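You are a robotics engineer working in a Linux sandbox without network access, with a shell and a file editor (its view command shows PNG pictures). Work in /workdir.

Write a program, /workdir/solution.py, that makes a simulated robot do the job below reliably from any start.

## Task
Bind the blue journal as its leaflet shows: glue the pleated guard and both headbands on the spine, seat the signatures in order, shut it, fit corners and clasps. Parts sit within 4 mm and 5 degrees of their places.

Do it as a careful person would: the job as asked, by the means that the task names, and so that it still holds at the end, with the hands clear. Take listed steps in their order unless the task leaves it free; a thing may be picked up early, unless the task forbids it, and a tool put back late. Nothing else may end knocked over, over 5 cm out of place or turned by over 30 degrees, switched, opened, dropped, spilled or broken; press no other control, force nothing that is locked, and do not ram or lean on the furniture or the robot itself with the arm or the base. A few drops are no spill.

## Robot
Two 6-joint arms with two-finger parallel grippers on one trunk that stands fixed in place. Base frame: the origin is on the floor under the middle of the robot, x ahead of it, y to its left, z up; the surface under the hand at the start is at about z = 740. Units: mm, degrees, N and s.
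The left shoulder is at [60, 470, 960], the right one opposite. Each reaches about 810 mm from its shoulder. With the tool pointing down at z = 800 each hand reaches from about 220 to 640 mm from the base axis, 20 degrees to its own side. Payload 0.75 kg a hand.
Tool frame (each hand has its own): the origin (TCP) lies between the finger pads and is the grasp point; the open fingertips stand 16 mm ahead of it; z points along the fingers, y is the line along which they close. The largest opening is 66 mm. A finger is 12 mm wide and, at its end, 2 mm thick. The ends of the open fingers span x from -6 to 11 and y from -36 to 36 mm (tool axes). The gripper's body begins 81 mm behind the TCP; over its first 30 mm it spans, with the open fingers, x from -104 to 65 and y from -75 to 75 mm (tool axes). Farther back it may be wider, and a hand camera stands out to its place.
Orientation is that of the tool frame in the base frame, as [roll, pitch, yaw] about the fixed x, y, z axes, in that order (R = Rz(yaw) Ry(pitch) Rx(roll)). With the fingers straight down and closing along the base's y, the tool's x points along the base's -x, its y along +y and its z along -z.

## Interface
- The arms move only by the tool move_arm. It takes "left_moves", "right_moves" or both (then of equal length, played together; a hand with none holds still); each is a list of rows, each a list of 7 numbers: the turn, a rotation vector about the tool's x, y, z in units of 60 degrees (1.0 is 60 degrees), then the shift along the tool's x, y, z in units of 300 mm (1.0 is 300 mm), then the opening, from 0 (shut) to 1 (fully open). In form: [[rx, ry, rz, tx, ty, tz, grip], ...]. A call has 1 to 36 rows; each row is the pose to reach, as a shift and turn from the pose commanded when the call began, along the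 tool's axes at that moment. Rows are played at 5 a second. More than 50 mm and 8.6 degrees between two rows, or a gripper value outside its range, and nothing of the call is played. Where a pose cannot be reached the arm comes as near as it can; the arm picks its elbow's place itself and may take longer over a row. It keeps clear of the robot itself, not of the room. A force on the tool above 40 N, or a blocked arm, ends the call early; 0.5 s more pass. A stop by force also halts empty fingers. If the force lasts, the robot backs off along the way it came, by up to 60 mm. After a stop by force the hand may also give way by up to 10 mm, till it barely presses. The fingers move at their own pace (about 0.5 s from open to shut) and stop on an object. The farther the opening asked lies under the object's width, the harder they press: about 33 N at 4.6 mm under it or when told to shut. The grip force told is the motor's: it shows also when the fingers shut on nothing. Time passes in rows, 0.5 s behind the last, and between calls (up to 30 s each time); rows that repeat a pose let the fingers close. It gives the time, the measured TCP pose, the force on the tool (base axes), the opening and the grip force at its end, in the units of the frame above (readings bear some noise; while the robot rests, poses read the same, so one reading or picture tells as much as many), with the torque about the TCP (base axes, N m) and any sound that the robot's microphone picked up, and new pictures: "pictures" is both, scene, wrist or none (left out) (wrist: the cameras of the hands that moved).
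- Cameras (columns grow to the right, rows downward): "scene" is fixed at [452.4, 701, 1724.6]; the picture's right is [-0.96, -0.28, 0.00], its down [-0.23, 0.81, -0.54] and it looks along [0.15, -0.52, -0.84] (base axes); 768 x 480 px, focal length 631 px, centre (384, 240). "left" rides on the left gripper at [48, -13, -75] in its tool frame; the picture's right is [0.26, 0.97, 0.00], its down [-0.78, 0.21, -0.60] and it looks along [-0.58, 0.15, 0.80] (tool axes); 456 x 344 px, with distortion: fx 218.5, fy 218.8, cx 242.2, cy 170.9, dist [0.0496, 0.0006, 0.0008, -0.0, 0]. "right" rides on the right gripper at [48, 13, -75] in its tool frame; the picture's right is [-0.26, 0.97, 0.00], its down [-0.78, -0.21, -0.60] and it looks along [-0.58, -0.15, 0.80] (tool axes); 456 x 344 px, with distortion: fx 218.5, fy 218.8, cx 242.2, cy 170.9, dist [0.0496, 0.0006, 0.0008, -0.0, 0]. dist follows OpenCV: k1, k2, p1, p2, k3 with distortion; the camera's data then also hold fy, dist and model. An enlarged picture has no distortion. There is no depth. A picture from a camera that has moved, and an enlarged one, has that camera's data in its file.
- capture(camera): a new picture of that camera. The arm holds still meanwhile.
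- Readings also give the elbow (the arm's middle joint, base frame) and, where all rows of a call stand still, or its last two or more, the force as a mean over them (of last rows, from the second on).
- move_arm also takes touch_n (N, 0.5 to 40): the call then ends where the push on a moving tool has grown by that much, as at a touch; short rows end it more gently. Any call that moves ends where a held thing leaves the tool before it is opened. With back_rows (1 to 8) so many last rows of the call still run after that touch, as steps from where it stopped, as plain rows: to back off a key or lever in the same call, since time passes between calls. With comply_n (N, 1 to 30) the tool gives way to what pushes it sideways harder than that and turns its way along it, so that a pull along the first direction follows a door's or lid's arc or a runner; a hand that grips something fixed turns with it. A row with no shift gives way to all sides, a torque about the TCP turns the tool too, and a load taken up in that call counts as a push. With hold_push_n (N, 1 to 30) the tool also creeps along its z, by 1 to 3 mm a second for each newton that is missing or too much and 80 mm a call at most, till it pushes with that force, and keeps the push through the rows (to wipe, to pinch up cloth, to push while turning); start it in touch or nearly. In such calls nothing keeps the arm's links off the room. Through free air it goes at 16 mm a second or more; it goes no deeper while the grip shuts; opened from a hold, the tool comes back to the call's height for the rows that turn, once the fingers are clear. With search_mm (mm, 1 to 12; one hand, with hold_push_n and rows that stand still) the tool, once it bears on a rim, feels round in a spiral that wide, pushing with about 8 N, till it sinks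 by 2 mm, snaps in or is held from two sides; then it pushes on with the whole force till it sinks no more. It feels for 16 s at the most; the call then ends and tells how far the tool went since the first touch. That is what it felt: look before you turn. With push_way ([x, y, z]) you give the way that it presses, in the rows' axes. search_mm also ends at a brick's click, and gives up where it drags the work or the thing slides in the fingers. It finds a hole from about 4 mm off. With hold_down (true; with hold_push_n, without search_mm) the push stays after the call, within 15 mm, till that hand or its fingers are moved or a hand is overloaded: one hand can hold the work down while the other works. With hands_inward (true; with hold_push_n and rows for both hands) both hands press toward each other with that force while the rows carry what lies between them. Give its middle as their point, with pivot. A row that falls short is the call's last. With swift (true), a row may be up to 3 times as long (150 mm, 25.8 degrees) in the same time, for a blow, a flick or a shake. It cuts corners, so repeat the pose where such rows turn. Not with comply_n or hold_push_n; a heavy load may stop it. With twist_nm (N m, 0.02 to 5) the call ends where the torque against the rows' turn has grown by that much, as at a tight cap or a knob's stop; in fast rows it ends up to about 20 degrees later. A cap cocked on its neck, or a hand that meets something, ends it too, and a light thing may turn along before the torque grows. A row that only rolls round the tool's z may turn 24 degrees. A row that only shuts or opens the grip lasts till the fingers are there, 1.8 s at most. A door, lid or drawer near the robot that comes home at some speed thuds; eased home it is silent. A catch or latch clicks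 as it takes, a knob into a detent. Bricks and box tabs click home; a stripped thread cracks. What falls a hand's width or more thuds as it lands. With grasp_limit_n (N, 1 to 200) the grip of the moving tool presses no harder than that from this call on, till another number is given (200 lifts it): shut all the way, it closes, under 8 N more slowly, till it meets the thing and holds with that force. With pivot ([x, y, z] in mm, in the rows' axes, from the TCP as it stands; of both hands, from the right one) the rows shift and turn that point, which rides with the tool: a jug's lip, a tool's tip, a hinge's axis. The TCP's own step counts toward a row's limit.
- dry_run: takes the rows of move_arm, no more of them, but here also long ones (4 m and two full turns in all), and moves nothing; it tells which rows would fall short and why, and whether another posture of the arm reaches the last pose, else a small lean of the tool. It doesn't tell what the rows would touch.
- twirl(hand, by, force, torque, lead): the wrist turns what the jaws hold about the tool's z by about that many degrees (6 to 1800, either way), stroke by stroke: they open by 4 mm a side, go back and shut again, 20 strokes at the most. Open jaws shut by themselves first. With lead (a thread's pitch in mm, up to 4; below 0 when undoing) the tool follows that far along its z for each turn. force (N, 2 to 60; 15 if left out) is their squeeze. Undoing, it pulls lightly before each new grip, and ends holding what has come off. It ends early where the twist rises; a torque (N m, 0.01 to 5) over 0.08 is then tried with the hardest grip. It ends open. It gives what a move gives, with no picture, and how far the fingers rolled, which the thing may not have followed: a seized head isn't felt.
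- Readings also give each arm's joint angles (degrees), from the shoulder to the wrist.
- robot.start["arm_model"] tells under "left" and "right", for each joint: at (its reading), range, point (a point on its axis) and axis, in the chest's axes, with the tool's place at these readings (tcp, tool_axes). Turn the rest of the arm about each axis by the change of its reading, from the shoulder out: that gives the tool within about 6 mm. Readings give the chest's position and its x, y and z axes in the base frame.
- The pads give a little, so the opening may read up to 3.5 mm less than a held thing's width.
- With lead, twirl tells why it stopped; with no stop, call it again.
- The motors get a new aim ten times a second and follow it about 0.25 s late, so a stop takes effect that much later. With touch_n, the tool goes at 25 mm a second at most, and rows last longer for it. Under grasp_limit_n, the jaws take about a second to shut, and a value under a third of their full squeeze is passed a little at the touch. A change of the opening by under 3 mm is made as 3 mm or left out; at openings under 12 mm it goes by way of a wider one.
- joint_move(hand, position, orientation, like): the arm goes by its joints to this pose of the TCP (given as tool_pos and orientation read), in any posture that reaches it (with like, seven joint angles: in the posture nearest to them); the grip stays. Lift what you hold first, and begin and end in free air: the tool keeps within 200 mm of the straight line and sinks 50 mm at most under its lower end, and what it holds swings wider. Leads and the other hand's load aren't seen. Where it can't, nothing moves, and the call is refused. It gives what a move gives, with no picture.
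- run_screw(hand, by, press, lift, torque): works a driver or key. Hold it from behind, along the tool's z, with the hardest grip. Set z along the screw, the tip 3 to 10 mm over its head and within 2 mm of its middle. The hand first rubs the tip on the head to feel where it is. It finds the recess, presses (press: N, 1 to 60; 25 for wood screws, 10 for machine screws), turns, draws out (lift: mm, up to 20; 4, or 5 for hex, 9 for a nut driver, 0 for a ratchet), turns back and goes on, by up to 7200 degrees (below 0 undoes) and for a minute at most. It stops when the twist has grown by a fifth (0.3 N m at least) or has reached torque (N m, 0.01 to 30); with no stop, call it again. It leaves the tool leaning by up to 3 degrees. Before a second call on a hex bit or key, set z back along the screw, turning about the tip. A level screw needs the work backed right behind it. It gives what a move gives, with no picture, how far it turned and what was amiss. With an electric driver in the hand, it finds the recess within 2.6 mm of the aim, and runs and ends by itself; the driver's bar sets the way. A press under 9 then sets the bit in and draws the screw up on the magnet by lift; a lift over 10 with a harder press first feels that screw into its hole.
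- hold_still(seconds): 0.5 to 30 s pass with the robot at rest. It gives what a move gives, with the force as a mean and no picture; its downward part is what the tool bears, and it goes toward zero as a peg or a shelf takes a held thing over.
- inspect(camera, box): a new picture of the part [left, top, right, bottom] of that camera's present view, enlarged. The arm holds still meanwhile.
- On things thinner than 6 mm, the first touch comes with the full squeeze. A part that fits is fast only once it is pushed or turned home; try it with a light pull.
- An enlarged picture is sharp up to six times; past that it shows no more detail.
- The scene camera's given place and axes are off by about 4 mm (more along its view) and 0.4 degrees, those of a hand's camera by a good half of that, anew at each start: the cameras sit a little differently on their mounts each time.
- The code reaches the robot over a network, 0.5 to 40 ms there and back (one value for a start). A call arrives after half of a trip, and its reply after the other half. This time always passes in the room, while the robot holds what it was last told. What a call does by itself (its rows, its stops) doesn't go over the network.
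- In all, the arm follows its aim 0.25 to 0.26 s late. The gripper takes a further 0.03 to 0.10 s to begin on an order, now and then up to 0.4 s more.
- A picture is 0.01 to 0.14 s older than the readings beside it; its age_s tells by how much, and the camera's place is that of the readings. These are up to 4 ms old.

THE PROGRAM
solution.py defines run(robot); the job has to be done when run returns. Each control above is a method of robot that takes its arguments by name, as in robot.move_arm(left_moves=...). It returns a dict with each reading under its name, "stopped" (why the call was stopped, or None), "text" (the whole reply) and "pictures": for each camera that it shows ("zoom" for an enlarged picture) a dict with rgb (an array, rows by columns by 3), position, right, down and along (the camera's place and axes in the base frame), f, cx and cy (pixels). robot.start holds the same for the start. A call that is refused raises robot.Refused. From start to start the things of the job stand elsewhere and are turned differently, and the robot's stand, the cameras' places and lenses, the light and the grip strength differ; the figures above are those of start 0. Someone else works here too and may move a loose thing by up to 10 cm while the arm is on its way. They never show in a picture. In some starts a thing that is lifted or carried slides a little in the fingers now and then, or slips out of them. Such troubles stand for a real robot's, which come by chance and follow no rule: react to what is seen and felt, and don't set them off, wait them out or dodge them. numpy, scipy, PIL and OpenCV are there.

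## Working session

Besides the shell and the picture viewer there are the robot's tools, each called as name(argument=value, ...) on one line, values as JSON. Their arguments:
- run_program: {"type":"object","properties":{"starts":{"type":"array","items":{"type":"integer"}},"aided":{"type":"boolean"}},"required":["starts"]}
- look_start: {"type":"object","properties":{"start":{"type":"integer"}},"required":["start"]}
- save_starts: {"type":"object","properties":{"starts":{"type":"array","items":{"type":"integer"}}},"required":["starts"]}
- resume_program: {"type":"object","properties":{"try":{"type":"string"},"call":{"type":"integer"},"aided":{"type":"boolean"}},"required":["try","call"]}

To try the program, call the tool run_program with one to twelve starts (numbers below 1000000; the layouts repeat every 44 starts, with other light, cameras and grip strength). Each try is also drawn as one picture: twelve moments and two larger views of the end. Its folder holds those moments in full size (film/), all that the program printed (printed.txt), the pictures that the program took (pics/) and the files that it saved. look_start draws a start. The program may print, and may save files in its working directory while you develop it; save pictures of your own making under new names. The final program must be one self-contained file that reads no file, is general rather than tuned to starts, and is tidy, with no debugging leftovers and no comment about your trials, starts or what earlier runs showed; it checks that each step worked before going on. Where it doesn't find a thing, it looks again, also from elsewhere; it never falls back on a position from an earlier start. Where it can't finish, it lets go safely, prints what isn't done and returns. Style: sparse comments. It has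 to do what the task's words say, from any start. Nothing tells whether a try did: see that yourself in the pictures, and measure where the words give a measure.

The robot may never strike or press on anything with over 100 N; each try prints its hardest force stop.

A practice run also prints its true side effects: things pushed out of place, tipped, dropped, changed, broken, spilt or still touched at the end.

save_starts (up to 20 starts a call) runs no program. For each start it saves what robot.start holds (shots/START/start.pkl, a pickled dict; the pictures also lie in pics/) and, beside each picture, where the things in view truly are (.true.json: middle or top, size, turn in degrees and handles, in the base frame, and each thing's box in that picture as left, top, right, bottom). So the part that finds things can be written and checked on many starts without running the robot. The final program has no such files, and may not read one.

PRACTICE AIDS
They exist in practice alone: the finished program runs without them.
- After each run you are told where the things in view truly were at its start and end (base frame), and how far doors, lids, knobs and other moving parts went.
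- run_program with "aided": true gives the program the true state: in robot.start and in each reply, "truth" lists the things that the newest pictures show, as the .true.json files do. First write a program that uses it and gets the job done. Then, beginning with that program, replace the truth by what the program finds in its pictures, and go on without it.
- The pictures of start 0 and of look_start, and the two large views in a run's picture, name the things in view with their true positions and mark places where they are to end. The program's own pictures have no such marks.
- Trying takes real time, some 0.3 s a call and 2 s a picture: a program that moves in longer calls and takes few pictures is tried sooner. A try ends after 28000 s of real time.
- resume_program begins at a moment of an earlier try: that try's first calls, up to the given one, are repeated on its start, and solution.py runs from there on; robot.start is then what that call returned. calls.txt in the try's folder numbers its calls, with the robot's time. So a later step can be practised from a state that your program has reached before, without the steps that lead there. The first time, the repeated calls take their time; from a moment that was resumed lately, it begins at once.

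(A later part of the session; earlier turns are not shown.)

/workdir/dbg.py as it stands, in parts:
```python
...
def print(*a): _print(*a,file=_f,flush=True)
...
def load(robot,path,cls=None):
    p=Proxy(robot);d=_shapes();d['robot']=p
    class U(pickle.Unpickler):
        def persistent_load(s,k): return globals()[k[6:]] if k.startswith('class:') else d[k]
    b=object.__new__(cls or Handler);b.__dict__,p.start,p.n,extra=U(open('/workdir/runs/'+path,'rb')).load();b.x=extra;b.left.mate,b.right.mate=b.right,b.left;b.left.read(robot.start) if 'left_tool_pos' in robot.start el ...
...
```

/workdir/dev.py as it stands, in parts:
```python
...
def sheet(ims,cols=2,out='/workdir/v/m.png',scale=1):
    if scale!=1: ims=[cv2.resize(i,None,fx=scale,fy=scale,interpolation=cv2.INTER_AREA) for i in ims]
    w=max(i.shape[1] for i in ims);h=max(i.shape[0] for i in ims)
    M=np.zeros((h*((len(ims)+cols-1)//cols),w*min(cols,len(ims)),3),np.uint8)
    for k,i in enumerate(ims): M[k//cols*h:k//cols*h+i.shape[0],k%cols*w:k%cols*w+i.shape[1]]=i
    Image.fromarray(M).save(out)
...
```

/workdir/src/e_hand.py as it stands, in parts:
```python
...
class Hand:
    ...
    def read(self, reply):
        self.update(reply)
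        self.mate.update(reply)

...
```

```bash
cd /workdir && cat src/f_bench.py src/g_grasp.py
```

```text
# ---------------------------------------------------------------- the bench: what is where, and how to get there

FLAT = spread((1, 1, 0.02), (0.01, 0.01, 0.7))


def lean(angle, yaw=0):
    """The tool's axes when its fingers lean away from the robot."""
    return rot(yaw * Z) @ rot(-angle * Y) @ DOWN


def placed(bodies):
    return [(b.shape, b.T) for b in bodies]


def in_sight(eye, target, solids, but):
    """Whether nothing lies between the eye and the target, but within that distance of it."""
    far = np.linalg.norm(target - eye)
    return all(shape.cast(apply(inv(T), eye), ((target - eye) / far @ T[:3, :3])[None])[0][0] > far - but for shape, T in solids)


class Bench:
    def __init__(self, robot):
        self.robot = robot
        self.left, self.right = self.hands = Hand(robot, 'left'), Hand(robot, 'right')
        self.left.mate, self.right.mate = self.right, self.left
        self.scene = Frame(picture_pose(robot.start['pictures']['scene']))
        self.scene_cov = spread(4, 0.4)
        self.table = Body('table', TABLE, pose([500, 0, LEVEL]))
        self.board = Body('binding board', BOARD, pose([500, 90, LEVEL]))
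        self.spine = Body('case', SPINE, parent=self.board)
        self.spine.cov = self.spine.play = 0.2 * FLAT
        self.covers = [Body('front board', FRONT, parent=self.spine), Body('back board', BACK, parent=self.spine)]
        for cover, yaw in zip(self.covers, (0, 180)):
            cover.local = pose(R=rot(yaw * Z)) @ pose(23 * Y)
        self.parts = []

    def add(self, name, shape, local, cov):
        part = Body(name, shape, self.board.T @ local, self.board)
        part.cov, part.play = cov, 0.1 * FLAT
        self.parts.append(part)
        return part

    def things(self, but=()):
        """All that stands on the table."""
        return [b for b in [self.table, self.board, self.spine] + self.covers + self.parts
                if b not in but and not any(b.rides(h.tool) for h in self.hands)]

    def everything(self):
        return self.things() + [b for h in self.hands for b in h.fingers + h.limbs + [h.palm, h.held] if b]

    # -- seeing

    def scene_view(self, points=None):
        return zoomed(self.robot, 'scene', self.robot.start['pictures']['scene'], self.scene, points, 4)

    def find_board(self, radius, yaws):
        """Finds the binding board in the scene camera's view."""
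        view, marks = self.scene_view(), self.marks()
        self.board.T = scan(view, marks, self.things(), self.board, radius, 7, yaws)[0][1]
        search([view], marks, self.everything(), self.board, 4 * FLAT)
        views = [view] + [self.scene_view(apply(self.board.T, box(140, (0, y), 10))) for y in (390, -390)]
        priors = {self.board: (self.board.T, 16 * FLAT), self.scene: (self.scene.T, self.scene_cov)}
        fit = refine(views, marks, self.everything(), priors)
        self.scene_cov = spread(0.5, 0.03)
        self.note('board', None, share=fit.share()[0], p=self.board.p, yaw=heading(self.board.T))
        return fit.share()[0] > 0.5

    def marks(self):
        """The things whose places are known well enough to find a camera by them."""
        return [b for b in self.things([self.table]) if b.cov is None or np.trace(b.cov[:3, :3]) < 3]

    def locate(self, hand):
        """Finds the hand from its whole view; gives the view, or None if the bench doesn't look as expected."""
        view, world, marks = hand.picture(), self.everything(), self.marks()
        T, cov = hand.prior()
        best = None
        for k in range(3):
            hand.tool.T = T
            if k or np.trace(cov[:3, :3]) > 9:
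                search([view], marks, world, hand.tool, cov * (1 + k), tries=3000)
                search([view], marks, world, hand.tool, spread(2, 0.7))
            fit = refine([view], marks, world, {hand.tool: (T, cov)})
            if best is None or fit.share()[0] > best[0]:
                best = fit.share()[0], hand.tool.T
            if best[0] > 0.62:
                break
        hand.tool.T = best[1] if best[0] > 0.45 else T
        self.note('locate', view, hand, share=best[0], d=gap_between(best[1], T))
        return view if best[0] > 0.45 else None

    def look(self, hands, things=(), spots=None):
        """Fits the hands and the things to new pictures of the spots (lists of points; else the things themselves)."""
        views, priors = [], {}
        for hand in hands:
            priors[hand.tool] = hand.prior()
            whole = self.locate(hand)
            if whole is None:
                return None
            views += [whole] + [hand.picture(p) for p in spots or [b.corners for b in things]]
        world = self.everything()
        was = {t: t.local.copy() for t in things}
        for thing in things:
            priors[thing] = thing.T, turned(thing.cov + thing.play, thing.parent.R)
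            if np.trace(priors[thing][1][:3, :3]) > 6:
                search(views, [b for b in world if b.rides(thing)], world, thing, priors[thing][1])
        seen = self.marks() + [b for b in things if b not in self.marks()]
        fit = refine(views, seen, world, priors, widths=(5, 3, 1.8))
        for hand in hands:
            hand.learn(hand.tool.T, fit.cov[hand.tool])
        for thing in things:
            thing.cov = turned(fit.cov[thing], thing.parent.R.T)
        for v in views:
            self.note('look', v, fit=fit, things=things, priors=priors, was=was, last=v is views[-1])
        return fit

    def note(self, *a, **k):
        pass

    # -- moving

    def room(self, hand, T, gap=None, but=(), most=25.0):
        """How far the gripper at T, and what it holds, is from everything else."""
        mine = hand.solids(T, hand.gap if gap is None else gap)
        if hand.held and hand.held not in but:
            mine.append((hand.held.shape, T @ hand.held.local))
        return clearance(mine, placed(self.things(but) + hand.mate.fingers + [hand.mate.palm]), most)

    def bottom(self, hand, T):
        solids = hand.solids(T, 66) + ([(hand.held.shape, T @ hand.held.local)] if hand.held else [])
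        return min(apply(P, shape.corners)[:, 2].min() for shape, P in solids)

    def raised(self, hand, T, height):
        """T lifted till nothing of the hand is under that height; it leans and draws in as far as the reach asks for."""
        inward = unit((shoulder(hand.side) - T[:3, 3]) * [1, 1, 0])
        axis = T[:3, 1] * np.sign(np.cross(T[:3, 2], T[:3, 1]) @ inward)
        for k in range(30):
            P = nudge(T, np.r_[10 * max(k - 6, 0) * inward, 6 * min(k, 6) * axis])
            P = above(P, max(height - self.bottom(hand, P), 0))
            if hand.ease(P) > 4:
                return P
        return T

    def free(self, hand, start, path, need):
        dense = [q for a, b in zip([hand.joints_for(start)] + path, path) for q in ((a + b) / 2, b)]
        return all(self.room(hand, hand.true_pose(q), most=need + 1) > need for q in dense)

    def route(self, hand, start, T):
        """Joint angles from start to T through free air: directly where there is room, else over the top."""
        first, last = (min(0.7 * self.room(hand, P) - 1, 16) for P in (start, T))
        path = hand.arc(start, T)
        if self.free(hand, start, path, max(min(first, last), min(np.linalg.norm(T[:3, 3] - start[:3, 3]) / 6 - 15, 12))):
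            return path
        top = max(b.corners[:, 2].max() for b in self.things()) + 25
        for height in (top - 100, top - 70, top - 35, top, top + 60):
            A, B = self.raised(hand, start, height), self.raised(hand, T, height)
            up, over, down = hand.straight(start, A, 22), hand.arc(A, B), hand.straight(B, T, 18)
            if self.free(hand, A, over, 16) and self.free(hand, start, up, first) and self.free(hand, B, down, last):
                return up + over + over[-1:] + down
        raise Trouble(f'the {hand.name} arm has no free way')

    def travel(self, hand, T):
        if hand.adrift:
            hand.step(hand.tool.T)
        path = self.route(hand, hand.meant, T)
        if not hand.follow(path + path[-1:]):
            raise Trouble(f'the {hand.name} arm was stopped on its way')
        hand.adapt(0.35)

    def park(self, hand):
        """Out of the other hand's way and, as far as can be, out of the scene camera's."""
        spots = apply(self.board.T, list(product((-180, -20, 140), range(-400, 401, 100), [0])))
        options = []
        for turn in (-30, -55, 0, 25):
            R = rot(turn * hand.side * Z)
            T = pose(shoulder(hand.side) + R @ [270, 0, 60], R @ lean(0))
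            arm = hand.solids(T, 66) + [(LIMB, P) for P in limbs(hand.side, inverse(hand.side, T))]
            options.append((sum(not in_sight(self.scene.p, p, arm, 0) for p in spots), T))
        self.travel(hand, min(options, key=lambda option: option[0])[1])

    def viewpoint(self, hand, target, distance, dip=50, yaw=None, busy=()):
        """A pose from which the hand's camera sees the target from about that distance and direction, clear of the busy solids."""
        toward = target - shoulder(hand.side)
        yaw = np.degrees(np.arctan2(toward[1], toward[0])) if yaw is None else yaw
        camera, options = hand.camera.local, []
        for more, up, side, steeper, turn in product(range(0, 250, 25), (0.4, 0.25, 0.55), (0, -0.4, 0.4),
                                                     (0, -10, 10, 20, -20, 35), (0, -15, 15, -35, 35)):
            cost = more / 50 + abs(up - 0.4) * 3 + abs(side) + abs(steeper) / 12 + abs(turn) / 18
            options.append((cost, distance + more, (side, -up, 1), dip + steeper, yaw + turn))
        for _, far, spot, down, way in sorted(options):
            sight = camera[:3, :3] @ unit(np.array(spot))
            level = DOWN @ sight
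            R = lean(np.degrees(np.arctan2(-level[2], level[0])) - down)
            R = rot((way - np.degrees(np.arctan2((R @ sight)[1], (R @ sight)[0]))) * Z) @ R
            T = pose(target - R @ (camera[:3, 3] + sight * far), R)
            if (hand.ease(T) > 8 and in_sight(apply(T, camera[:3, 3]), target, placed(self.things()), 15)
                    and self.room(hand, T) > 20 and clearance(hand.solids(T, hand.gap), busy, 75) > 74):
                return T
        raise Trouble('there is no place to look from')


# ---------------------------------------------------------------- taking and setting down

Hold = namedtuple('Hold', 'point axis width cost')
Grip = namedtuple('Grip', 'pose width opening')
HOLDS = {
    GUARD: [Hold((x, 0, 9), Y, 37.4, abs(x) / 15) for x in (0, -20, 20, -40, 40)],
    BAND: [Hold((x, 0, z), Y, 36, abs(x) / 2 + (z - 10) / 3) for x in (0, -1.5, 1.5, -3, 3) for z in (10, 13, 15)],
    CLASP: [Hold((0, 0, -6), Y, 57.8, 0)],
    CORNER: [Hold((-8, 0, -5), Y, 7.2, 0)],
    BOTTLE: [Hold((0, 0, 70), rot(a * Z) @ Y, 34, 0) for a in range(0, 180, 15)],
    **{SIGNATURES[colour]: [Hold((tab + x, 0, 100), Y, 4.8, abs(x) / 4) for x in (0, -3, 3)] for colour, tab in TAB.items()}}


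def pinching(point, R):
    return pose(np.asarray(point, float) - R @ PINCH, R)


def slant(T):
    return np.degrees(np.arccos(np.clip(-T[2, 2], -1, 1)))


class Handler(Bench):
    def plan(self, hand, part, goals, holds=None, lift=25):
        """The best (cost, grip, goal) to take the part and bring it to one of the goals, or None."""
        options = []
        for hold in holds or HOLDS[part.shape]:
            across = unit(np.cross(hold.axis, Z if abs(hold.axis[2]) < 0.5 else X))
            for z in (rot(turn * hold.axis) @ across for turn in range(0, 360, 5)):
                for y in (hold.axis, -hold.axis) if (part.R @ z)[2] < -0.45 else ():
                    G = pinching(hold.point, np.c_[np.cross(y, z), y, z])
                    first = min(hand.ease(above(part.T @ G, up)) for up in (0, lift))
                    for goal in goals if first > 2 else ():
                        ease = min(first, *(hand.ease(above(goal @ G, up)) for up in (0, lift)))
                        if ease > 2 and slant(goal @ G) < 63:
                            cost = (slant(part.T @ G) / 25) ** 2 + (slant(goal @ G) / 25) ** 2 + 80 / ease + hold.cost
                            options.append((cost, G, hold.width, goal))
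        best = None
        for cost, G, width, goal in sorted(options, key=lambda option: option[0]):
            if best and cost > best[0]:
                break
            there = min(self.room(hand, above(goal @ G, up), width + more, [part], 4) for up in (0, 10, 30) for more in (-1, 4))
            for spare in (6, 4, 2.5) if there > 0 else ():
                opening = min(width + 2 * spare, 66)
                here = min(self.room(hand, above(part.T @ G, up), opening, most=4) for up in (0, 10, 25, 50))
                total = cost + 3 / max(here, 0.01) + 3 / there - 1.5
                if here > 0.7 and (best is None or total < best[0]):
                    best = total, Grip(G, width, opening), goal
        return best

    def entry(self, hand, T, gap):
        """How far over T the gripper is free to move about."""
        return next((up for up in range(4, 120, 2) if all(
            self.room(hand, pose(d + up * Z) @ T, gap, most=2) > 1.5 for d in 3 * np.array([X, -X, Y, -Y]))), 120)

    def take(self, hand, part, grip, force=200):
        hand.jaws(grip.opening)
        up = max(self.entry(hand, part.T @ grip.pose, grip.opening), 8)
        self.travel(hand, self.hover(hand, part.T @ grip.pose, up + 40))
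        self.look([hand], [part])
        self.travel(hand, above(part.T @ grip.pose, up + 12))
        hand.settle(above(part.T @ grip.pose, up), tries=1)
        self.look([hand], [part])
        miss = hand.settle(above(part.T @ grip.pose, up), tolerance=0.9)
        hand.step(part.T @ grip.pose)
        self.note('take', None, hand, miss=miss, end=gap_between(part.T @ grip.pose, hand.tool.T), up=up)
        hand.jaws(0, grasp_limit_n=force)
        self.clasped(hand, part, grip)

    def hover(self, hand, T, height):
        return next((above(T, up) for up in range(int(height), 0, -5) if hand.ease(above(T, up)) > 3), T)

    def clasped(self, hand, part, grip):
        """The shut fingers have centred the part and squared it to their faces."""
        part.attach(hand.tool)
        hand.held = part
        off = gap_between(part.local @ grip.pose @ pose(PINCH), pose(PINCH)) * [1, 0, 1, 0, 1, 0]
        part.local = nudge(pose(PINCH), off) @ inv(grip.pose @ pose(PINCH))
        reach = carry(part.local[:3, 3] - PINCH)
        part.cov = reach @ spread((0.8, 0.25, 0.8), (0.3, 2, 0.4)) @ reach.T
        part.play = reach @ spread((0.3, 0.05, 0.3), (0.05, 0.6, 0.05)) @ reach.T

    def watch(self, hand, target, T, dip=25, yaw=None):
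        """Sets the other hand where it sees the target while this one works at T."""
        helper = hand.mate
        busy = [solid for up in (0, 60) for solid in hand.solids(above(T, up), 66)]
        view = self.viewpoint(helper, target, 230, dip, -70 * helper.side if yaw is None else yaw, busy)
        if np.abs(gap_between(view, helper.meant)).max() > 8:
            self.travel(helper, view)
        return helper

    def bring(self, hand, goal, up, also=(), spots=None, run=-12 * Z, tolerance=0.6):
        """Brings what the hand holds to that height over its goal, a function that gives the pose it is to have."""
        part = hand.held
        target = lambda: goal() @ inv(part.local)
        spot = lambda: spots() if spots else [np.vstack([part.corners, apply(goal(), part.shape.corners)])]
        helper = self.watch(hand, apply(above(goal(), up), part.shape.middle if not spots else np.zeros(3)), target())
        self.travel(hand, self.hover(hand, pose(-2 * run * [1, 1, 0]) @ target(), up + 30))
        self.look([hand, helper], [part, self.spine, *also], spot())
        self.travel(hand, pose(-run) @ above(target(), up))
        hand.settle(above(target(), up), run, tries=1)
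        self.look([hand, helper], [part, self.spine, *also], spot())
        miss = hand.settle(above(target(), up), run, tolerance)
        self.note('bring', None, hand, miss=miss)
        return target()

    def release(self, hand, parent, gap, up=40, height=None):
        """Lets go; with height, the part then stands upright at that height in its parent."""
        part, hand.held = hand.held, None
        part.attach(parent)
        part.cov, part.play = spread(1, 1), spread(0.2, 0.2)
        if height is not None:
            part.local = pose([*part.local[:2, 3], height], rot(heading(part.local) * Z))
            part.cov, part.play = 2 * FLAT, 0.1 * FLAT
        hand.jaws(gap)
        hand.shift(up * Z, 8)

    def drag(self, goal):
        """Slides the binding board to that pose, one hand on a corner stand and one on the rack."""
        grips = {self.right: Grip(pinching((-95, STANDS[1], 5), lean(0)), 4, 20),
                 self.left: Grip(pinching((-42, RACK[-1], -8), rot(-2 * X) @ lean(0)), 18, 24)}
        for hand, grip in grips.items():
            hand.jaws(grip.opening)
            self.travel(hand, above(self.board.T @ grip.pose, 100))
            self.look([hand])
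            T = self.board.T @ grip.pose
            hand.settle(above(T, 90), tolerance=1.5, tries=2)
            hand.line(above(T, 22), 10)
            self.look([hand], spots=[T[:3, 3] + box(25, 25, 25)])
            hand.settle(above(T, 12), -8 * Z, 1.0, 3)
            hand.step(T)
            hand.jaws(0, grasp_limit_n=200)
            if abs(hand.gap - grip.width) > 2.5:
                raise Trouble('no hold on the binding board')
        marks = apply(inv(self.board.T), [hand.tool.p for hand in grips])
        for _ in range(3):
            now, meant = self.board.T, [hand.meant for hand in grips]
            far = np.linalg.norm(apply(goal, marks) - apply(now, marks), axis=1).max()
            if far < 2.5:
                break
            steps = [between(now, goal, t) @ inv(now) for t in np.linspace(0, 1, int(far / 6) + 2)[1:]]
            play({hand: hand.orders([hand.joints_for(D @ T) for D in steps]) for hand, T in zip(grips, meant)})
            ends = np.array([hand.tool.p for hand in grips])
            a, b = np.diff(ends, axis=0)[0], np.diff(marks, axis=0)[0]
            R = rot(np.degrees(np.arctan2(a[1], a[0]) - np.arctan2(b[1], b[0])) * Z)
            self.board.T = pose([*(ends.mean(0) - R @ marks.mean(0))[:2], LEVEL], R)
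        for hand in grips:
            hand.relax()
        for hand, grip in grips.items():
            hand.jaws(grip.opening)
            hand.shift(100 * Z, 10)
            hand.cov[6:12, 6:12] += spread((1.5, 1.5, 0), (0, 0, 0.2))
```

```bash
cd /workdir && cat dbg.py e.py e_old.py off.py; cat lg; cat show.py; cat dev.py
```

```text
import pickle, time
np.set_printoptions(precision=2,suppress=True,linewidth=190)
LOG=[];TAG=[''];_f=open('log.txt','w');_print=print
def print(*a): _print(*a,file=_f,flush=True)
def jpg(rgb): return cv2.imencode('.jpg',rgb,[1,92])[1]
def overlay(v,edges):
    im=cv2.resize(v.rgb,None,fx=2,fy=2,interpolation=cv2.INTER_CUBIC) if v.size[0]<600 else v.rgb.copy();S=im.shape[1]/v.size[0]
    for e in edges:
        if e.view is v:
            for (a,b),w in zip(v.project(e.points())[0],e.match(1.0)[1]): cv2.circle(im,(int(((a+.5)*S-.5)*16),int(((b+.5)*S-.5)*16)),20,(0,255,0) if w>.5 else (255,0,255),-1,cv2.LINE_AA,4)
    return im
def keep(name,v,hand=None,edges=None,**k):
    LOG.append(dict(name=f'{len(LOG)}:{TAG[0]}:{name}',pic=dict(rgb=v.rgb,f=v.f,cx=v.centre[0]+.5,cy=v.centre[1]+.5),cam=v.camera.T.copy(),tool=hand and hand.tool.T.copy(),gap=hand and hand.gap,hand=hand and hand.name,shown=jpg(overlay(v,edges)) if edges else None,**k))
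def dump(): pickle.dump(LOG,open('log.pkl','wb'))
def f6(d): return '['+' '.join(f'{a:.1f}' for a in d)+']'
def _note(self,kind,v,hand=None,**k):
    if kind=='locate':
        if k['share']<.62 or np.abs(k['d'][:3]).max()>3: print('  loc',len(LOG),hand.name,round(k['share'],2),f6(k['d']))
        if k['share']<=.45: keep('lost',v,hand)
    if kind not in('look','locate'): print(' ',kind,*[f'{a}={f6(x) if np.ndim(x) else x}' for a,x in k.items()])
    if kind=='look':
        h=[h for h in self.hands if h.camera is v.camera]
        keep(kind,v,h[0] if h else None,k['fit'].edges,world=[(b.name,b.T.copy()) for b in self.everything()])
        if k['last']: print(f'  look{len(LOG)-1}',TAG[0],round(k['fit'].share()[0],2),*[f"| {f.name} {k['fit'].share([x for x in self.everything() if x.rides(f)])[0]:.2f} {f6(gap_between(f.local,k['was'][f]))}" if isinstance(f,Body) else '| tool '+f6(gap_between(f.T,T)) for f,(T,c) in k['priors'].items()])
Bench.note=_note
def alltruth(robot):
    out=[]
    for c in('scene','left','right'):
        for t in robot.capture(camera=c)['truth']:
            if not any(t['name']==u['name'] and np.abs(np.subtract(t['centre'],u['centre'])).max()<2 for u in out): out.append(t)
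    return out
def truth(b,name='',cam='scene'):
    for t in b.robot.capture(camera=cam)['truth']:
        if name in t['name']: print('  T',t['name'],t['centre'],t.get('yaw'),t.get('tilt'),t.get('now',''))
def snap(b,name,p,r=60,h=None):
    P=np.array(p)+box(r,r,r/2);v=h.picture(P) if h else b.scene_view(P);keep(name,v,h);return v
def setup(robot):
    """aided start"""
    b=Handler(Proxy(robot));robot=b.robot
    for h in b.hands: h.find_mount()
    for h in b.hands: b.park(h)
    T=alltruth(robot);t=[t for t in T if ' board' in t['name']][0]
    c=np.array(t['pivot'])+[0,23 if 'back' in t['name'] else -23,0];b.board.T=pose(c);b.home=b.board.T.copy();small=spread([.7,.7,.3],[.7,.7,.7])
    b.sig={k:b.add(k,SIGNATURES[k],pose([-10,y,DECK]),spread([.5,.5,.05],[1,.05,.3])) for k,y in zip(ORDER,(274,198,350,236,312))}
    b.corners=[b.add('corner',CORNER,pose([x,y,14],rot(a*Z)),small) for y in STANDS for x,a in((-140,180),(-50,0))]
    b.bottle=b.add('bottle',BOTTLE,pose([*HOLDER,DECK+12.3]),spread([.7,.7,.3],[1,1,.01]));b.bands=[];b.clasps=[]
    for t in T:
        for key,shape,z in(('guard',GUARD,0),('headband',BAND,0),('clasp',CLASP,19.3)):
            if key in t['name']:
                p=b.add(key,shape,pose([*(np.array(t['centre'])-c)[:2],DECK+z],rot((t['yaw']+90)*Z)),spread([.7,.7,.05],[.05,.05,1]))
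                if key=='guard': b.guard=p
                else: (b.bands if key=='headband' else b.clasps).append(p)
    for h in b.hands:
        t=c+[0,h.side*50,0];y=np.degrees(np.arctan2(*(t-shoulder(h.side))[1::-1]))
        for yaw,dist in((y*.5,300),(y,220)):
            b.travel(h,b.viewpoint(h,t,dist,40,yaw));b.look([h])
        b.park(h)
    return b
import io,base64,zlib
class Proxy:
    def __init__(s,robot,n=0): s.r=robot;s.n=n;s.start=robot.start;s.Refused=robot.Refused
    def __getattr__(s,k):
        f=getattr(s.r,k)
        def g(**a):
            try: out=f(**a)
            except s.Refused as e: print('  >> REFUSED',k,str(e)[:300]);raise
            s.n+=1
            extra=[x for x in out['text'].split('\n') if x and not x.startswith(('left','right','chest','clock','picture','zoom'))] if k in('move_arm','joint_move','hold_still') else []
            if 'left_tool_pos' in out:
                for h in('left','right'):
                    p=np.array(out[h+'_tool_pos']);o=s.__dict__.get('p'+h);s.__dict__['p'+h]=p
                    if o is not None and a.get('hand')!=h and h+'_moves' not in a and np.abs(p-o).max()>.35: print('  >> idle',h,'moved',f6(p-o),s.n,k,[x for x in a if 'moves' not in x])
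            if extra: print('  >>',s.n,k,' / '.join(extra)[:300])
            return out
        return g
def _shapes():
    d={k:v for k,v in globals().items() if isinstance(v,Shape)};d.update({'s'+k:v for k,v in SIGNATURES.items()});d.update(f0=FINGERS[0],f1=FINGERS[1]);return d
def save(b,name,**extra):
    names={id(v):k for k,v in _shapes().items()};names[id(b.robot)]='robot';f=io.BytesIO()
    class P(pickle.Pickler):
        def persistent_id(s,o):
            if isinstance(o,type) and o.__name__ in globals() and globals()[o.__name__] is o and o.__module__==Frame.__module__: return 'class:'+o.__name__
            return names.get(id(o))
    st={k:v for k,v in b.robot.start.items() if k!='truth'}
    for h in b.hands: h.reply={k:v for k,v in h.reply.items() if k not in('pictures','truth')}
    P(f).dump((b.__dict__,st,b.robot.n,extra));open(f'ck_{name}.pkl','wb').write(f.getvalue());print('CHECKPOINT',name,'call',b.robot.n)
def load(robot,path,cls=None):
    p=Proxy(robot);d=_shapes();d['robot']=p
    class U(pickle.Unpickler):
        def persistent_load(s,k): return globals()[k[6:]] if k.startswith('class:') else d[k]
    b=object.__new__(cls or Handler);b.__dict__,p.start,p.n,extra=U(open('/workdir/runs/'+path,'rb')).load();b.x=extra;b.left.mate,b.right.mate=b.right,b.left;b.left.read(robot.start) if 'left_tool_pos' in robot.start else 0;return b
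def where(b,p): return f6(gap_between(inv(b.spine.T)@p.T,np.eye(4)))
def fit_on(b,h,part,goals,press=5,force=200,up=6,lift=35,**k):
    cost,grip,goal=b.plan(h,part,[b.spine.T@g for g in goals]);print(part.name,'cost',round(cost,1),'slant',slant(part.T@grip.pose).round(),slant(goal@grip.pose).round(),'ease',round(h.ease(goal@grip.pose)),grip.opening,apply(grip.pose,PINCH))
    goal=inv(b.spine.T)@goal
    b.take(h,part,grip,force);print(' gap',h.gap,h.squeeze);h.shift(lift*Z,8)
    T=b.bring(h,lambda:b.spine.T@goal,up,**k);h.step(above(T,.5));print(' down',where(b,part),h.force)
    if press: h.press(-press*Z);print(' pressed',where(b,part),h.force)
    return grip,T
import json,os
def run(robot):
  try:
    b=Handler(Proxy(robot));l,r=b.hands;small=spread([.7,.7,.3],[.7,.7,.7])
    b.corners=[b.add('corner',CORNER,pose([x,y,14],rot(a*Z)),small) for y in STANDS for x,a in((-140,180),(-50,0))]
    b.bottle=b.add('bottle',BOTTLE,pose([*HOLDER,DECK+12.3]),spread([.7,.7,.3],[1,1,.01]))
    b.sig={k:b.add(k,SIGNATURES[k],pose([-10,y,DECK]),spread(3,3)) for k,y in zip(ORDER,(274,198,350,236,312))}
    print('mount',[h.find_mount() for h in b.hands]);b.find_board(240,(-8,-4,0,4,8));b.table.T=b.board.T
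    for h in b.hands: b.park(h)
    b.find_board(8,(0,));keep('scene',b.scene_view(),board=b.board.T)
    T=alltruth(b.robot);t=[t for t in T if 'case' in t['name'] and ' board' in t['name']][0]
    c=np.array(t['pivot'])+[0,23 if 'back' in t['name'] else -23,0]
    P=[(t['name'],apply(b.board.T,np.array(t['centre'])-c)) for t in T if any(k in t['name'] for k in('guard','headband','clasp'))]
    for k,(h,t,dist,dip,yaw) in enumerate(((r,(-20,-250,DECK),300,50,10),(r,(-10,-290,DECK),380,80,0),(l,(-20,100,0),300,50,-30),(l,(-40,150,0),380,80,0))):
        TAG[0]=f'V{k}';b.travel(h,b.viewpoint(h,apply(b.board.T,t),dist,dip,yaw));b.look([h]);print(k,apply(inv(b.board.T),h.camera.p))
        W=[(x.name,x.T.copy()) for x in b.everything()];given=robot.start['pictures'][h.name]
        for i,j in product((0,1),(0,1)): keep('tile',View(b.robot.inspect(camera=h.name,box=[i*228,j*120,i*228+228,j*120+172])['pictures']['zoom'],h.camera),h,board=b.board.T,world=W)
        for name,p in P:
            if h is r and h.picture.__self__ and abs(apply(inv(h.camera.T),p)[1]/apply(inv(h.camera.T),p)[2])<.8:
                keep('zoom '+name,h.picture(p+(box(85,85,10) if 'guard' in name else box(35,35,10))),h,board=b.board.T,world=W,true=p)
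        if k==1: b.park(r)
  finally: dump()
def T_(b,*keys):
    for t in alltruth(b.robot):
        if any(k in t['name'] for k in keys) and ('brass' not in t['name'] or t['centre'][2]>800): print('  T',t['name'][:14],t['centre'],t.get('yaw'),t.get('tilt'),t.get('now',''))
def seat(b,k):
    l,r=b.hands;sig=b.sig[ORDER[k]];g=b.guard
    if abs(heading(g.local))>90: g.local=g.local@pose(R=rot(180*Z))
    way=1 if b.spine.local[0,3]<0 else -1
    slot=lambda x=0,z=4,tilt=0:g.T@pose([way*(73+x),PITCH*(2-k),z],rot(way*tilt*Y))@pose(-way*73*X)
    cost,grip,goal=b.plan(l,sig,[slot(0,6,2)],lift=45);print(sig.name,'cost',round(cost,1),'slant',slant(goal@grip.pose).round(),'ease',round(l.ease(goal@grip.pose)),grip.opening,apply(grip.pose,PINCH))
    b.take(l,sig,grip);print(' gap',l.gap,l.squeeze);l.shift(35*Z,6)
    rel=lambda:f6(gap_between(inv(slot())@sig.T,np.eye(4)))
    b.bring(l,lambda:slot(-3.5,9.5,3.5),14,also=[g],run=np.array([0,5.,-6]))
    for a in((-3.5,9.5,3.5),(1,9.5,3.5),(1,8,0),(.5,5,0)):
        l.step(slot(*a)@inv(sig.local));print('  step',a,rel(),l.force)
    T_(b,ORDER[k])
    b.release(l,g,11,40);sig.cov=spread(1,(3,1,1));b.look([l,r],[sig,b.spine]);print(rel(),l.reply['clock']);T_(b,ORDER[k],'journal');save(b,ORDER[k])
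def shut(b,h,cover):
    hinge=lambda:b.spine.T@pose(R=rot((0 if h.side>0 else 180)*Z))@pose(23*Y)
    def at(phi,way,back=0,under=0):
        x,yaw,slope,roll=way;H=hinge()
        R=rot(yaw*h.side*Z)@rot(slope*X)@np.array([[-1,0,0],[0,0,-1],[0,-1,0]]).T@rot(roll*Z)
        tip=np.array([3.85,33*np.sign(-R[2,1]),16])
        p=rot(phi*X)@[x*h.side,112,-4]+18*R[:,2] if phi<slope else rot(phi*X)@[x*h.side,94,-4]
        return H@pose(p-R@tip-back*R[:,2]-under*Z,R)
    best=None
    for way in product((0,-20,-50,20),(0,15),(35,40,45),(0,180)):
            e=min(h.ease(at(p,way)) for p in(0,30,60,90));rm=min(b.room(h,at(0,way,k,3),66) for k in(0,15,30))
            cost=80/max(e,.01)+3/max(rm,.01)+abs(way[0])/30+way[1]/20
            if best is None or cost<best[0]: best=cost,way,e,rm
    print('shut',best);way=best[1]
    h.jaws(66);b.travel(h,above(at(0,way,35,3),30));b.look([h],[b.spine],[cover.corners]);h.settle(at(0,way,30,3),tries=2);h.line(at(0,way,0,3),5);print(gap_between(at(0,way,0,3),h.tool.T),h.force)
    last=0
    for phi in(20,50,80,87,90):
        h.follow([h.joints_for(at(p,way)) for p in np.linspace(last,phi,int((phi-last)/3)+2)]);last=phi;print(phi,gap_between(at(phi,way),h.tool.T),h.force);T_(b,'case')
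    out=b.spine.R[:,1]*h.side
    h.shift(-2.5*out,1);T_(b,'case');h.shift(25*out,4);T_(b,'case');h.shift(30*Z)
    cover.local=cover.local@pose(R=rot(90*X));cover.cov=cover.play=spread(.01,(1,.01,.01))
def push_on(b,part,goals,up,forces=()):
    l,r=b.hands
    cost,grip,g=b.plan(r,part,[g() for g in goals],lift=30);print(part.name,'cost',round(cost,1),'slant',slant(part.T@grip.pose).round(),slant(g@grip.pose).round(),'ease',round(r.ease(g@grip.pose)),grip.opening)
    g=min(goals,key=lambda f:np.abs(f()-g).sum());rel=lambda:f6(gap_between(part.T,g()))
    b.take(r,part,grip);print(' gap',r.gap,r.squeeze);r.shift(35*Z,5);print(r.force)
    T=b.bring(r,g,up,also=b.covers)
    r.step(above(T,up-9));print('  step',rel(),r.force)
    r.line(above(T,-4),3,touch_n=4);print('  touch',rel(),r.force)
    T_(b,part.name)
    for f in forces: r.press(-f*Z);print('  pressed',rel(),r.force);T_(b,part.name);r.relax()
    snap(b,'on',part.middle,30,l)
    b.release(r,b.spine,grip.opening);b.look([r,l],[part,b.spine]+b.covers);print(rel());T_(b,part.name,'case')
def run(robot):
  try:
    b=load(robot,'030_start7/ck_dragged.pkl');l,r=b.hands;robot=b.robot
    for s in b.sig.values(): s.cov=spread(3,3)
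    for c in b.covers: c.local=c.local@pose(R=rot((91.8-rotvec(c.local[:3,:3]@rot((0 if c is b.covers[0] else 180)*Z))[0]*(1 if c is b.covers[0] else -1))*X))
    mid=lambda x:pose(np.mean([apply(c.T,[0,112.3,-2]) for c in b.covers],0)+x*b.spine.R[:,0],b.spine.R)
    for c,x in zip(b.clasps,(32,-32)):
        TAG[0]='clasp';push_on(b,c,[lambda a=a:mid(x)@pose(R=rot(a*Z)) for a in(0,180)],24)
    save(b,'clasps')
    TAG[0]='corner'
    push_on(b,b.corners[1],[lambda:b.covers[0].T@pose([85,112,-2],rot(-90*X))],28,(5,12))
    push_on(b,b.corners[0],[lambda:b.covers[0].T@pose([-85,112,-2],rot(-90*X)@rot(180*Z))],28)
    save(b,'two')
  finally: dump()
exec(open('/workdir/dev.py').read())
class R:
    Refused=Exception
    def __init__(s,n): s.start=pickle.load(open(f'/workdir/shots/{n}/start.pkl','rb'))
def things(s):
    th=[]
    for c in('scene','right','left'):
        for t in json.load(open(f'/workdir/shots/{s%44}/pics/000_{c}.true.json'))['things']:
            if not any(t['name']==u['name'] and t['centre']==u['centre'] for u in th): th.append(t)
    b=[t for t in th if t['name']=='case back board'] or [t for t in th if 'front board' in t['name']]
    return np.array(b[0]['pivot'])+[0,23 if 'back' in b[0]['name'] else -23,0],th
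#!/bin/bash
# lg START [grep-regex]: the newest log of that start
d=$(ls -d /workdir/runs/*_start$1 | tail -1); grep -E "${2:-.}" $d/log.txt | cut -c1-${3:-220}
import sys,pickle,glob,re
exec(open('/workdir/dev.py').read())
d=sys.argv[1] if '/' in sys.argv[1] else sorted(glob.glob(f'/workdir/runs/*_start{sys.argv[1]}'))[-1]
raw=sys.argv[2].startswith('!')
L=[l for l in pickle.load(open(d+'/log.pkl','rb')) if re.search(sys.argv[2].lstrip('!'),l['name'])]
a=sys.argv[4].split(':') if len(sys.argv)>4 else ['','']
L=L[slice(*[int(x) if x else None for x in a])];cols=int(sys.argv[3]) if len(sys.argv)>3 else 3
ims=[];w=min(1400//cols,760)
for l in L:
    im=l['pic']['rgb'] if raw or l.get('shown') is None else cv2.imdecode(l['shown'],1);im=cv2.resize(im,(w,int(w*im.shape[0]/im.shape[1])),interpolation=cv2.INTER_AREA);cv2.putText(im,l['name'],(3,14),0,.5,(0,0,0),3);cv2.putText(im,l['name'],(3,14),0,.5,(255,255,0),1);ims.append(im)
sheet(ims,cols);print(d,len(ims))
import glob,pickle,time,json,sys
for f in sorted(glob.glob('/workdir/src/[a-y]_*.py')): exec(compile(open(f).read(),f,'exec'))
from PIL import Image
np.set_printoptions(precision=2,suppress=True,linewidth=170)
def campose(p): return pose(p['position'],Rotation.from_matrix(np.array([p['right'],p['down'],p['along']]).T).as_matrix())
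def draw(view,bodies,world=None,S=2,fit=None):
    im=cv2.resize(view.rgb,None,fx=S,fy=S,interpolation=cv2.INTER_CUBIC)
    for e in outline([view],bodies,world or bodies,most=600):
        e.measure(4);t=e.match(1.0)[1]
        for (u,v),w in zip(e.uv,t): cv2.circle(im,(int(((u+.5)*S-.5)*16),int(((v+.5)*S-.5)*16)),14,(0,255,0) if w>.5 else (255,0,255),-1,cv2.LINE_AA,4)
    return im
def sheet(ims,cols=2,out='/workdir/v/m.png',scale=1):
    if scale!=1: ims=[cv2.resize(i,None,fx=scale,fy=scale,interpolation=cv2.INTER_AREA) for i in ims]
    w=max(i.shape[1] for i in ims);h=max(i.shape[0] for i in ims)
    M=np.zeros((h*((len(ims)+cols-1)//cols),w*min(cols,len(ims)),3),np.uint8)
    for k,i in enumerate(ims): M[k//cols*h:k//cols*h+i.shape[0],k%cols*w:k%cols*w+i.shape[1]]=i
    Image.fromarray(M).save(out)
def toolpose(r,h): return pose(r[h+'_tool_pos'],Rotation.from_euler('xyz',r[h+'_orientation'],degrees=True).as_matrix())
def plot(rows,out='/workdir/v/m.png',W=1400,H=170):
    M=np.full((H*len(rows),W,3),255,np.uint8)
    for r,ser in enumerate(rows):
        lo=min(np.min(s) for s in ser);hi=max(np.max(s) for s in ser)+1e-9
        yy=lambda v:int(r*H+H-8-(v-lo)/(hi-lo)*(H-16))
        st=10**np.floor(np.log10(hi-lo));st=st/2 if (hi-lo)/st<3 else st
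        for g in np.arange(np.ceil(lo/st)*st,hi,st): cv2.line(M,(40,yy(g)),(W,yy(g)),(220,220,220));cv2.putText(M,f'{g:.3g}',(0,yy(g)+4),0,.35,(0,0,0))
        for s,c in zip(ser,[(0,0,0),(255,0,0),(0,150,0),(0,0,255),(200,0,200),(0,180,180)]):
            P=np.array([(int(40+i*(W-50)/max(len(s)-1,1)),yy(v)) for i,v in enumerate(s)],np.int32)
            cv2.polylines(M,[P],False,c,1,cv2.LINE_AA)
            for p in P: cv2.circle(M,tuple(p.tolist()),2,c,-1)
        cv2.line(M,(0,r*H),(W,r*H),(0,0,0))
    Image.fromarray(M).save(out)
```

```bash
cd /workdir && python3 t21.py | cut -c1-230; tail -45 runs/023_start7/solution.py; ./lg 2; ./lg 14
```

```text
0 [502.  65.] G(54,-179,-17 y-103) h(-51,-311,-18 y173) h(2,-361,-18 y102)
1 [502.  65.] h(-30,-401,-21 y83 T17) h(9,-400,-21 y-99 T18)
2 [502.  15.] G(-166,-76,-17 y-177 T21) h(128,-297,-20 y166 T22) h(8,-249,-18 y59)
3 [552.  15.] G(39,-179,-17 y102) h(-27,-378,-18 y-160) h(19,-260,-18 y-46)
4 [502. 115.] h(-3,-300,-18 y135) h(32,-256,-18 y-148) CLASP(-157,-218,-18 y-27 T8)
5 [452. 115.] G(-158,63,-17 y-1) h(-7,-340,-18 y7) h(119,-308,-18 y67)
6 [452.  65.] h(96,-278,-18 y36) h(144,-295,-26 y102)
7 [502.  65.] h(73,-376,-18 y160) h(28,-270,-18 y-174)
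8 [452. 115.] h(-21,-385,-18 y-143) h(116,-310,-18 y-4)
9 [452. 115.] h(142,-263,-30 y-126 T90) h(7,-319,-18 y90)
10 [452. 115.] h(-1,-274,-18 y-160) h(134,-305,-21 y25 T17)
11 [552. 115.] h(141,-311,-30 y122 T90) h(12,-329,-18 y137)
12 [452.  65.] h(36,-257,-18 y-76) h(1,-371,-18 y-116)
13 [452. 115.] h(-12,-320,-18 y-107) h(-83,-249,-18 y-173)
14 [452. 115.] h(-120,-368,-18 y-174) h(-33,-410,-30 y-33 T90)
15 [502. 115.] G(111,-175,-17 y87) h(78,-271,-18 y-108) h(41,-386,-18 y-112) CLASP(-44,-211,-14 y118)
16 [552. 115.] h(135,-271,-22 y-19 T16) h(136,-319,-22 y-31 T15)
17 [502.  15.] G(-140,-48,-17 y166) h(-158,-316,-18 y-161) h(125,-251,-19 y180 T27) CLASP(28,-193,-14 y164)
18 [552. 115.] h(138,-278,-22 y176 T14) h(39,-406,-30 y152 T90)
19 [452. 115.] h(1,-404,-30 y-166 T90) h(54,-263,-18 y163)
20 [502. 165.] h(-9,-250,-18 y-171) h(140,-318,-30 y64 T90)
21 [452. 115.] h(-176,-331,-22 y163 T15) h(-63,-372,-18 y-4)
22 [452. 165.] h(20,-255,-18 y-84) h(-11,-366,-18 y-176)
23 [552.  65.] G(16,-179,-17 y104) h(-75,-373,-18 y21) h(-25,-383,-18 y99)
24 [552.  15.] h(133,-314,-21 y-175 T17) h(-30,-256,-18 y158)
25 [502.  65.] G(-177,-38,-20 y2 T13) h(-38,-375,-18 y-146) h(-13,-265,-18 y-9) CLASP(-13,-198,-14 y-102) CLASP(-101,-196,-14 y155)
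26 [452. 115.] h(118,-277,-18 y-80) h(-11,-325,-18 y55) CLASP(-155,-217,-18 y135 T8)
27 [502. 115.] h(-13,-256,-18 y-107) h(16,-317,-18 y-97)
28 [552.  15.] G(128,-165,-18 y175 T16) h(148,-296,-26 y-92) CLASP(-86,-203,-14 y104)
29 [452. 115.] h(-3,-330,-18 y102) h(-94,-315,-18 y-98)
30 [452. 115.] G(65,-166,-17 y-88) h(-56,-257,-18 y-23)
31 [502.  65.] h(-172,-396,-30 y-50 T90) h(-6,-399,-21 y98 T19)
        def persistent_id(s,o):
            if isinstance(o,type) and o.__name__ in globals() and globals()[o.__name__] is o and o.__module__==Frame.__module__: return 'class:'+o.__name__
            return names.get(id(o))
    st={k:v for k,v in b.robot.start.items() if k!='truth'}
    for h in b.hands: h.reply={k:v for k,v in h.reply.items() if k not in('pictures','truth')}
    P(f).dump((b.__dict__,st,b.robot.n,extra));open(f'ck_{name}.pkl','wb').write(f.getvalue());print('CHECKPOINT',name,'call',b.robot.n)
def load(robot,path,cls=None):
    p=Proxy(robot);d=_shapes();d['robot']=p
    class U(pickle.Unpickler):
        def persistent_load(s,k): return globals()[k[6:]] if k.startswith('class:') else d[k]
    b=object.__new__(cls or Handler);b.__dict__,p.start,p.n,extra=U(open('/workdir/runs/'+path,'rb')).load();b.x=extra;return b
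def where(b,p): return f6(gap_between(inv(b.spine.T)@p.T,np.eye(4)))
def fit_on(b,h,part,goals,press=5,force=200,up=6,lift=35,**k):
    cost,grip,goal=b.plan(h,part,[b.spine.T@g for g in goals]);print(part.name,'cost',round(cost,1),'slant',slant(part.T@grip.pose).round(),slant(goal@grip.pose).round(),'ease',round(h.ease(goal@grip.pose)),grip.opening,apply(grip.pose,PINCH))
    goal=inv(b.spine.T)@goal
    b.take(h,part,grip,force);print(' gap',h.gap,h.squeeze);h.shift(lift*Z,8)
    T=b.bring(h,lambda:b.spine.T@goal,up,**k);h.step(above(T,.5));print(' down',where(b,part),h.force)
    if press: h.press(-press*Z);print(' pressed',where(b,part),h.force)
    return grip,T
def run(robot):
  try:
    b=load(robot,'022_start7/ck_dragged.pkl');l,r=b.hands;robot=b.robot
    TAG[0]='bottle';home=b.bottle.local.copy()
    goals=[b.spine.T@pose([80,0,2],rot(a*Z)) for a in range(0,360,15)]
    cost,grip,goal=b.plan(r,b.bottle,goals,lift=50);R=goal[:3,:3];print('slant',slant(goal@grip.pose))
    b.take(r,b.bottle,grip,15);r.shift(50*Z,6)
    at=lambda p:pose(apply(b.spine.T,p),R)@inv(b.bottle.local)
    b.bring(r,lambda:pose(apply(b.spine.T,[-60,8,0]),R),8)
    r.line(at([-60,8,-6]),2,touch_n=3);z=apply(inv(b.spine.T),b.bottle.p);print('touch',z,r.force);r.shift(12*Z);r.step(r.tool.T)
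    for A,B in(([-65,8],[65,8]),([-65,-8],[65,-8]),([80.5,-12],[80.5,12]),([-80.5,-12],[-80.5,12])):
        A,B=np.array([*A,2]),np.array([*B,2]);run=5*unit(B-A)-5*Z
        b.travel(r,at(A+20*Z));m=r.settle(at(A+6*Z),run,.8,2);r.step(at(A));o=[apply(inv(b.spine.T),b.bottle.p)]
        n=int(np.linalg.norm(B-A)/20)+1
        for k in range(n): r.line(at(A+(B-A)*(k+1)/n),3);r.adapt(.4);o.append(apply(inv(b.spine.T),b.bottle.p))
        print('bead',*map(f6,o));r.shift(15*Z)
    print('clock',r.reply['clock'])
    T=b.board.T@home@inv(b.bottle.local);b.travel(r,above(T,60));b.look([r],[b.bottle]);T=b.board.T@home@inv(b.bottle.local)
    print(r.settle(above(T,40)));r.line(above(T,1),5);b.release(r,b.board,46,50);truth(b,'bottle')
    snap(b,'glued',b.spine.p,70,l);save(b,'glued')
    TAG[0]='guard';grip,T=fit_on(b,r,b.guard,[pose(),pose(R=rot(180*Z))],8);r.read(robot.hold_still(seconds=3));r.relax();b.release(r,b.spine,44,height=0);b.look([r,l],[b.guard,b.spine]);print(where(b,b.guard),'clock',r.reply['clock']);truth(b,'guard');save(b,'guard')
    for band,x in zip(b.bands,(81.3,-81.3)):
        x+=b.guard.local[0,3]*.7
        TAG[0]='band';grip,T=fit_on(b,r,band,[pose(x*X),pose(x*X,rot(180*Z))],6,up=21,also=[b.guard]);r.read(robot.hold_still(seconds=3));r.relax();b.release(r,b.spine,44,height=0);b.look([r,l],[band,b.spine]);print(where(b,band),'clock',r.reply['clock'])
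    b.park(r);truth(b,'band');snap(b,'done',b.spine.p,70,l);save(b,'bands')
  finally: dump()
mount [np.float64(0.8764808276761515), np.float64(0.9014879925365771)]
  board share=0.8232812689175464 p=[498.4 13.0 774.0] yaw=0.25191551695831754
  board share=0.8247521844966831 p=[498.3 13.2 774.0] yaw=0.25489691671256537
  >> idle left moved [-0.2 0.4 -0.2] 21 move_arm []
  loc 1 right 0.77 [-4.4 1.8 1.2 -1.3 -1.7 3.7]
  look1 V0 0.77 | tool [-4.4 1.8 1.3 -1.3 -1.6 3.7]
0 [-215.86 -284.97  203.67]
  look9 V1 0.84 | tool [0.7 1.0 -0.8 0.5 -0.1 0.4]
1 [ -79.55 -290.64  344.61]
  loc 17 left 0.81 [-3.3 -4.1 0.6 0.8 0.4 1.8]
  look17 V2 0.81 | tool [-3.1 -4.2 0.7 0.8 0.5 1.8]
2 [-192.35  191.23  230.65]
  look22 V3 0.86 | tool [-0.3 2.0 0.2 0.5 -0.2 0.7]
3 [-110.57  150.24  371.62]
mount [np.float64(0.8971595743095505), np.float64(0.9028953702780919)]
  board share=0.8661377471736827 p=[454.9 114.4 774.0] yaw=0.055705646809794715
  >> idle right moved [0.2 0.2 0.4] 11 move_arm []
  board share=0.8662933169335615 p=[454.9 114.3 774.0] yaw=0.07059320545492863
  look1 V0 0.78 | tool [-1.6 2.1 0.7 1.5 0.2 0.4]
0 [-212.3  -284.05  203.62]
  look10 V1 0.83 | tool [1.0 0.3 0.0 0.2 -0.2 0.1]
1 [ -80.54 -291.18  344.46]
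  look18 V2 0.82 | tool [1.8 -1.2 2.9 -2.0 0.3 2.1]
2 [-185.53  194.24  231.66]
  look23 V3 0.86 | tool [1.3 -1.4 -0.8 -0.1 -0.1 -0.0]
3 [-110.15  149.48  370.95]
```

```bash
cd /workdir && python3 show.py 14 '!scene|look' 3
```

```text
/workdir/runs/032_start14 5
```

View /workdir/v/m.png

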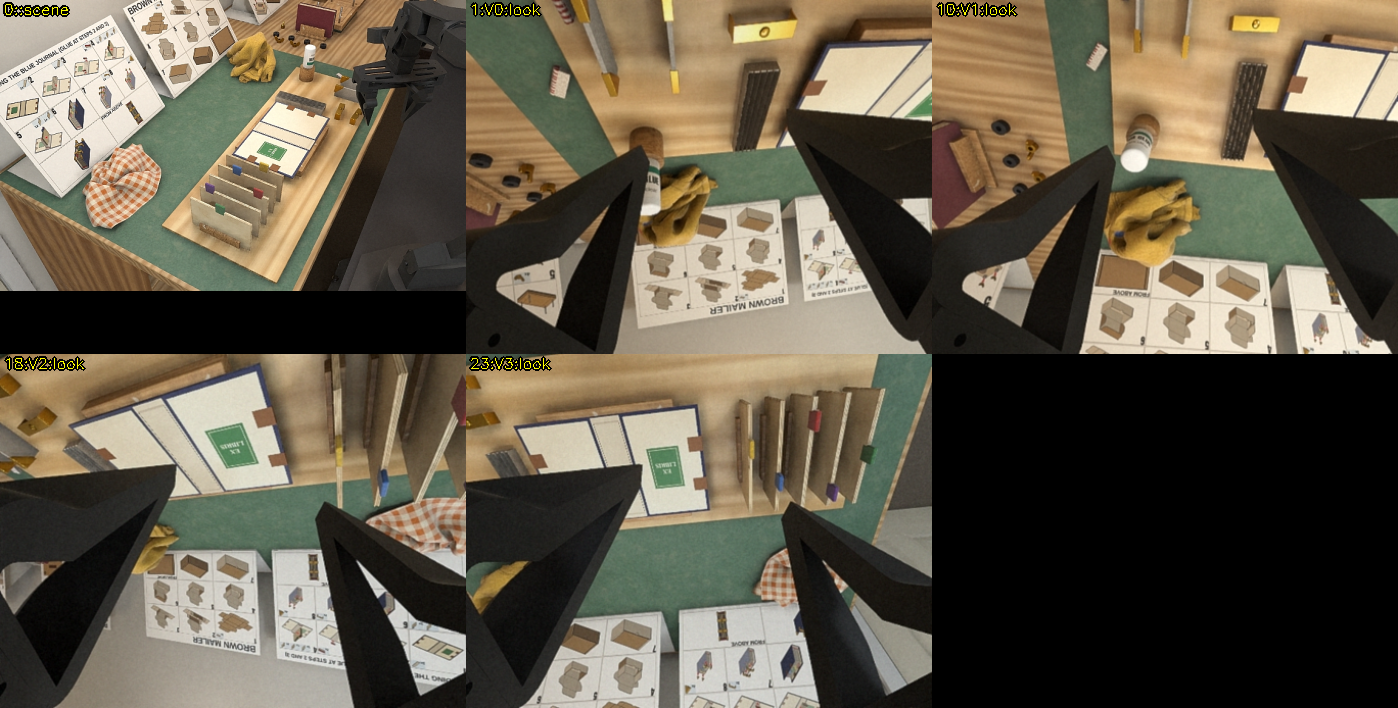

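```bash
cd /workdir && cat > t27.py <<'E'
exec(open('/workdir/dev.py').read())
ims=[]
for s in (2,14,16,17,25,31):
    L=pickle.load(open(f'runs/032_start{s}/log.pkl','rb'))
    for l in L:
        if 'zoom' in l['name'] and 'head' in l['name']:
            im=cv2.resize(l['pic']['rgb'],(228,172),interpolation=cv2.INTER_AREA);cv2.putText(im,f"{s} {l['name'][:6]}",(3,12),0,.4,(255,255,0),1);ims.append(im)
sheet(ims,6);print(len(ims))
E
python3 t27.py
```

```text
19
```

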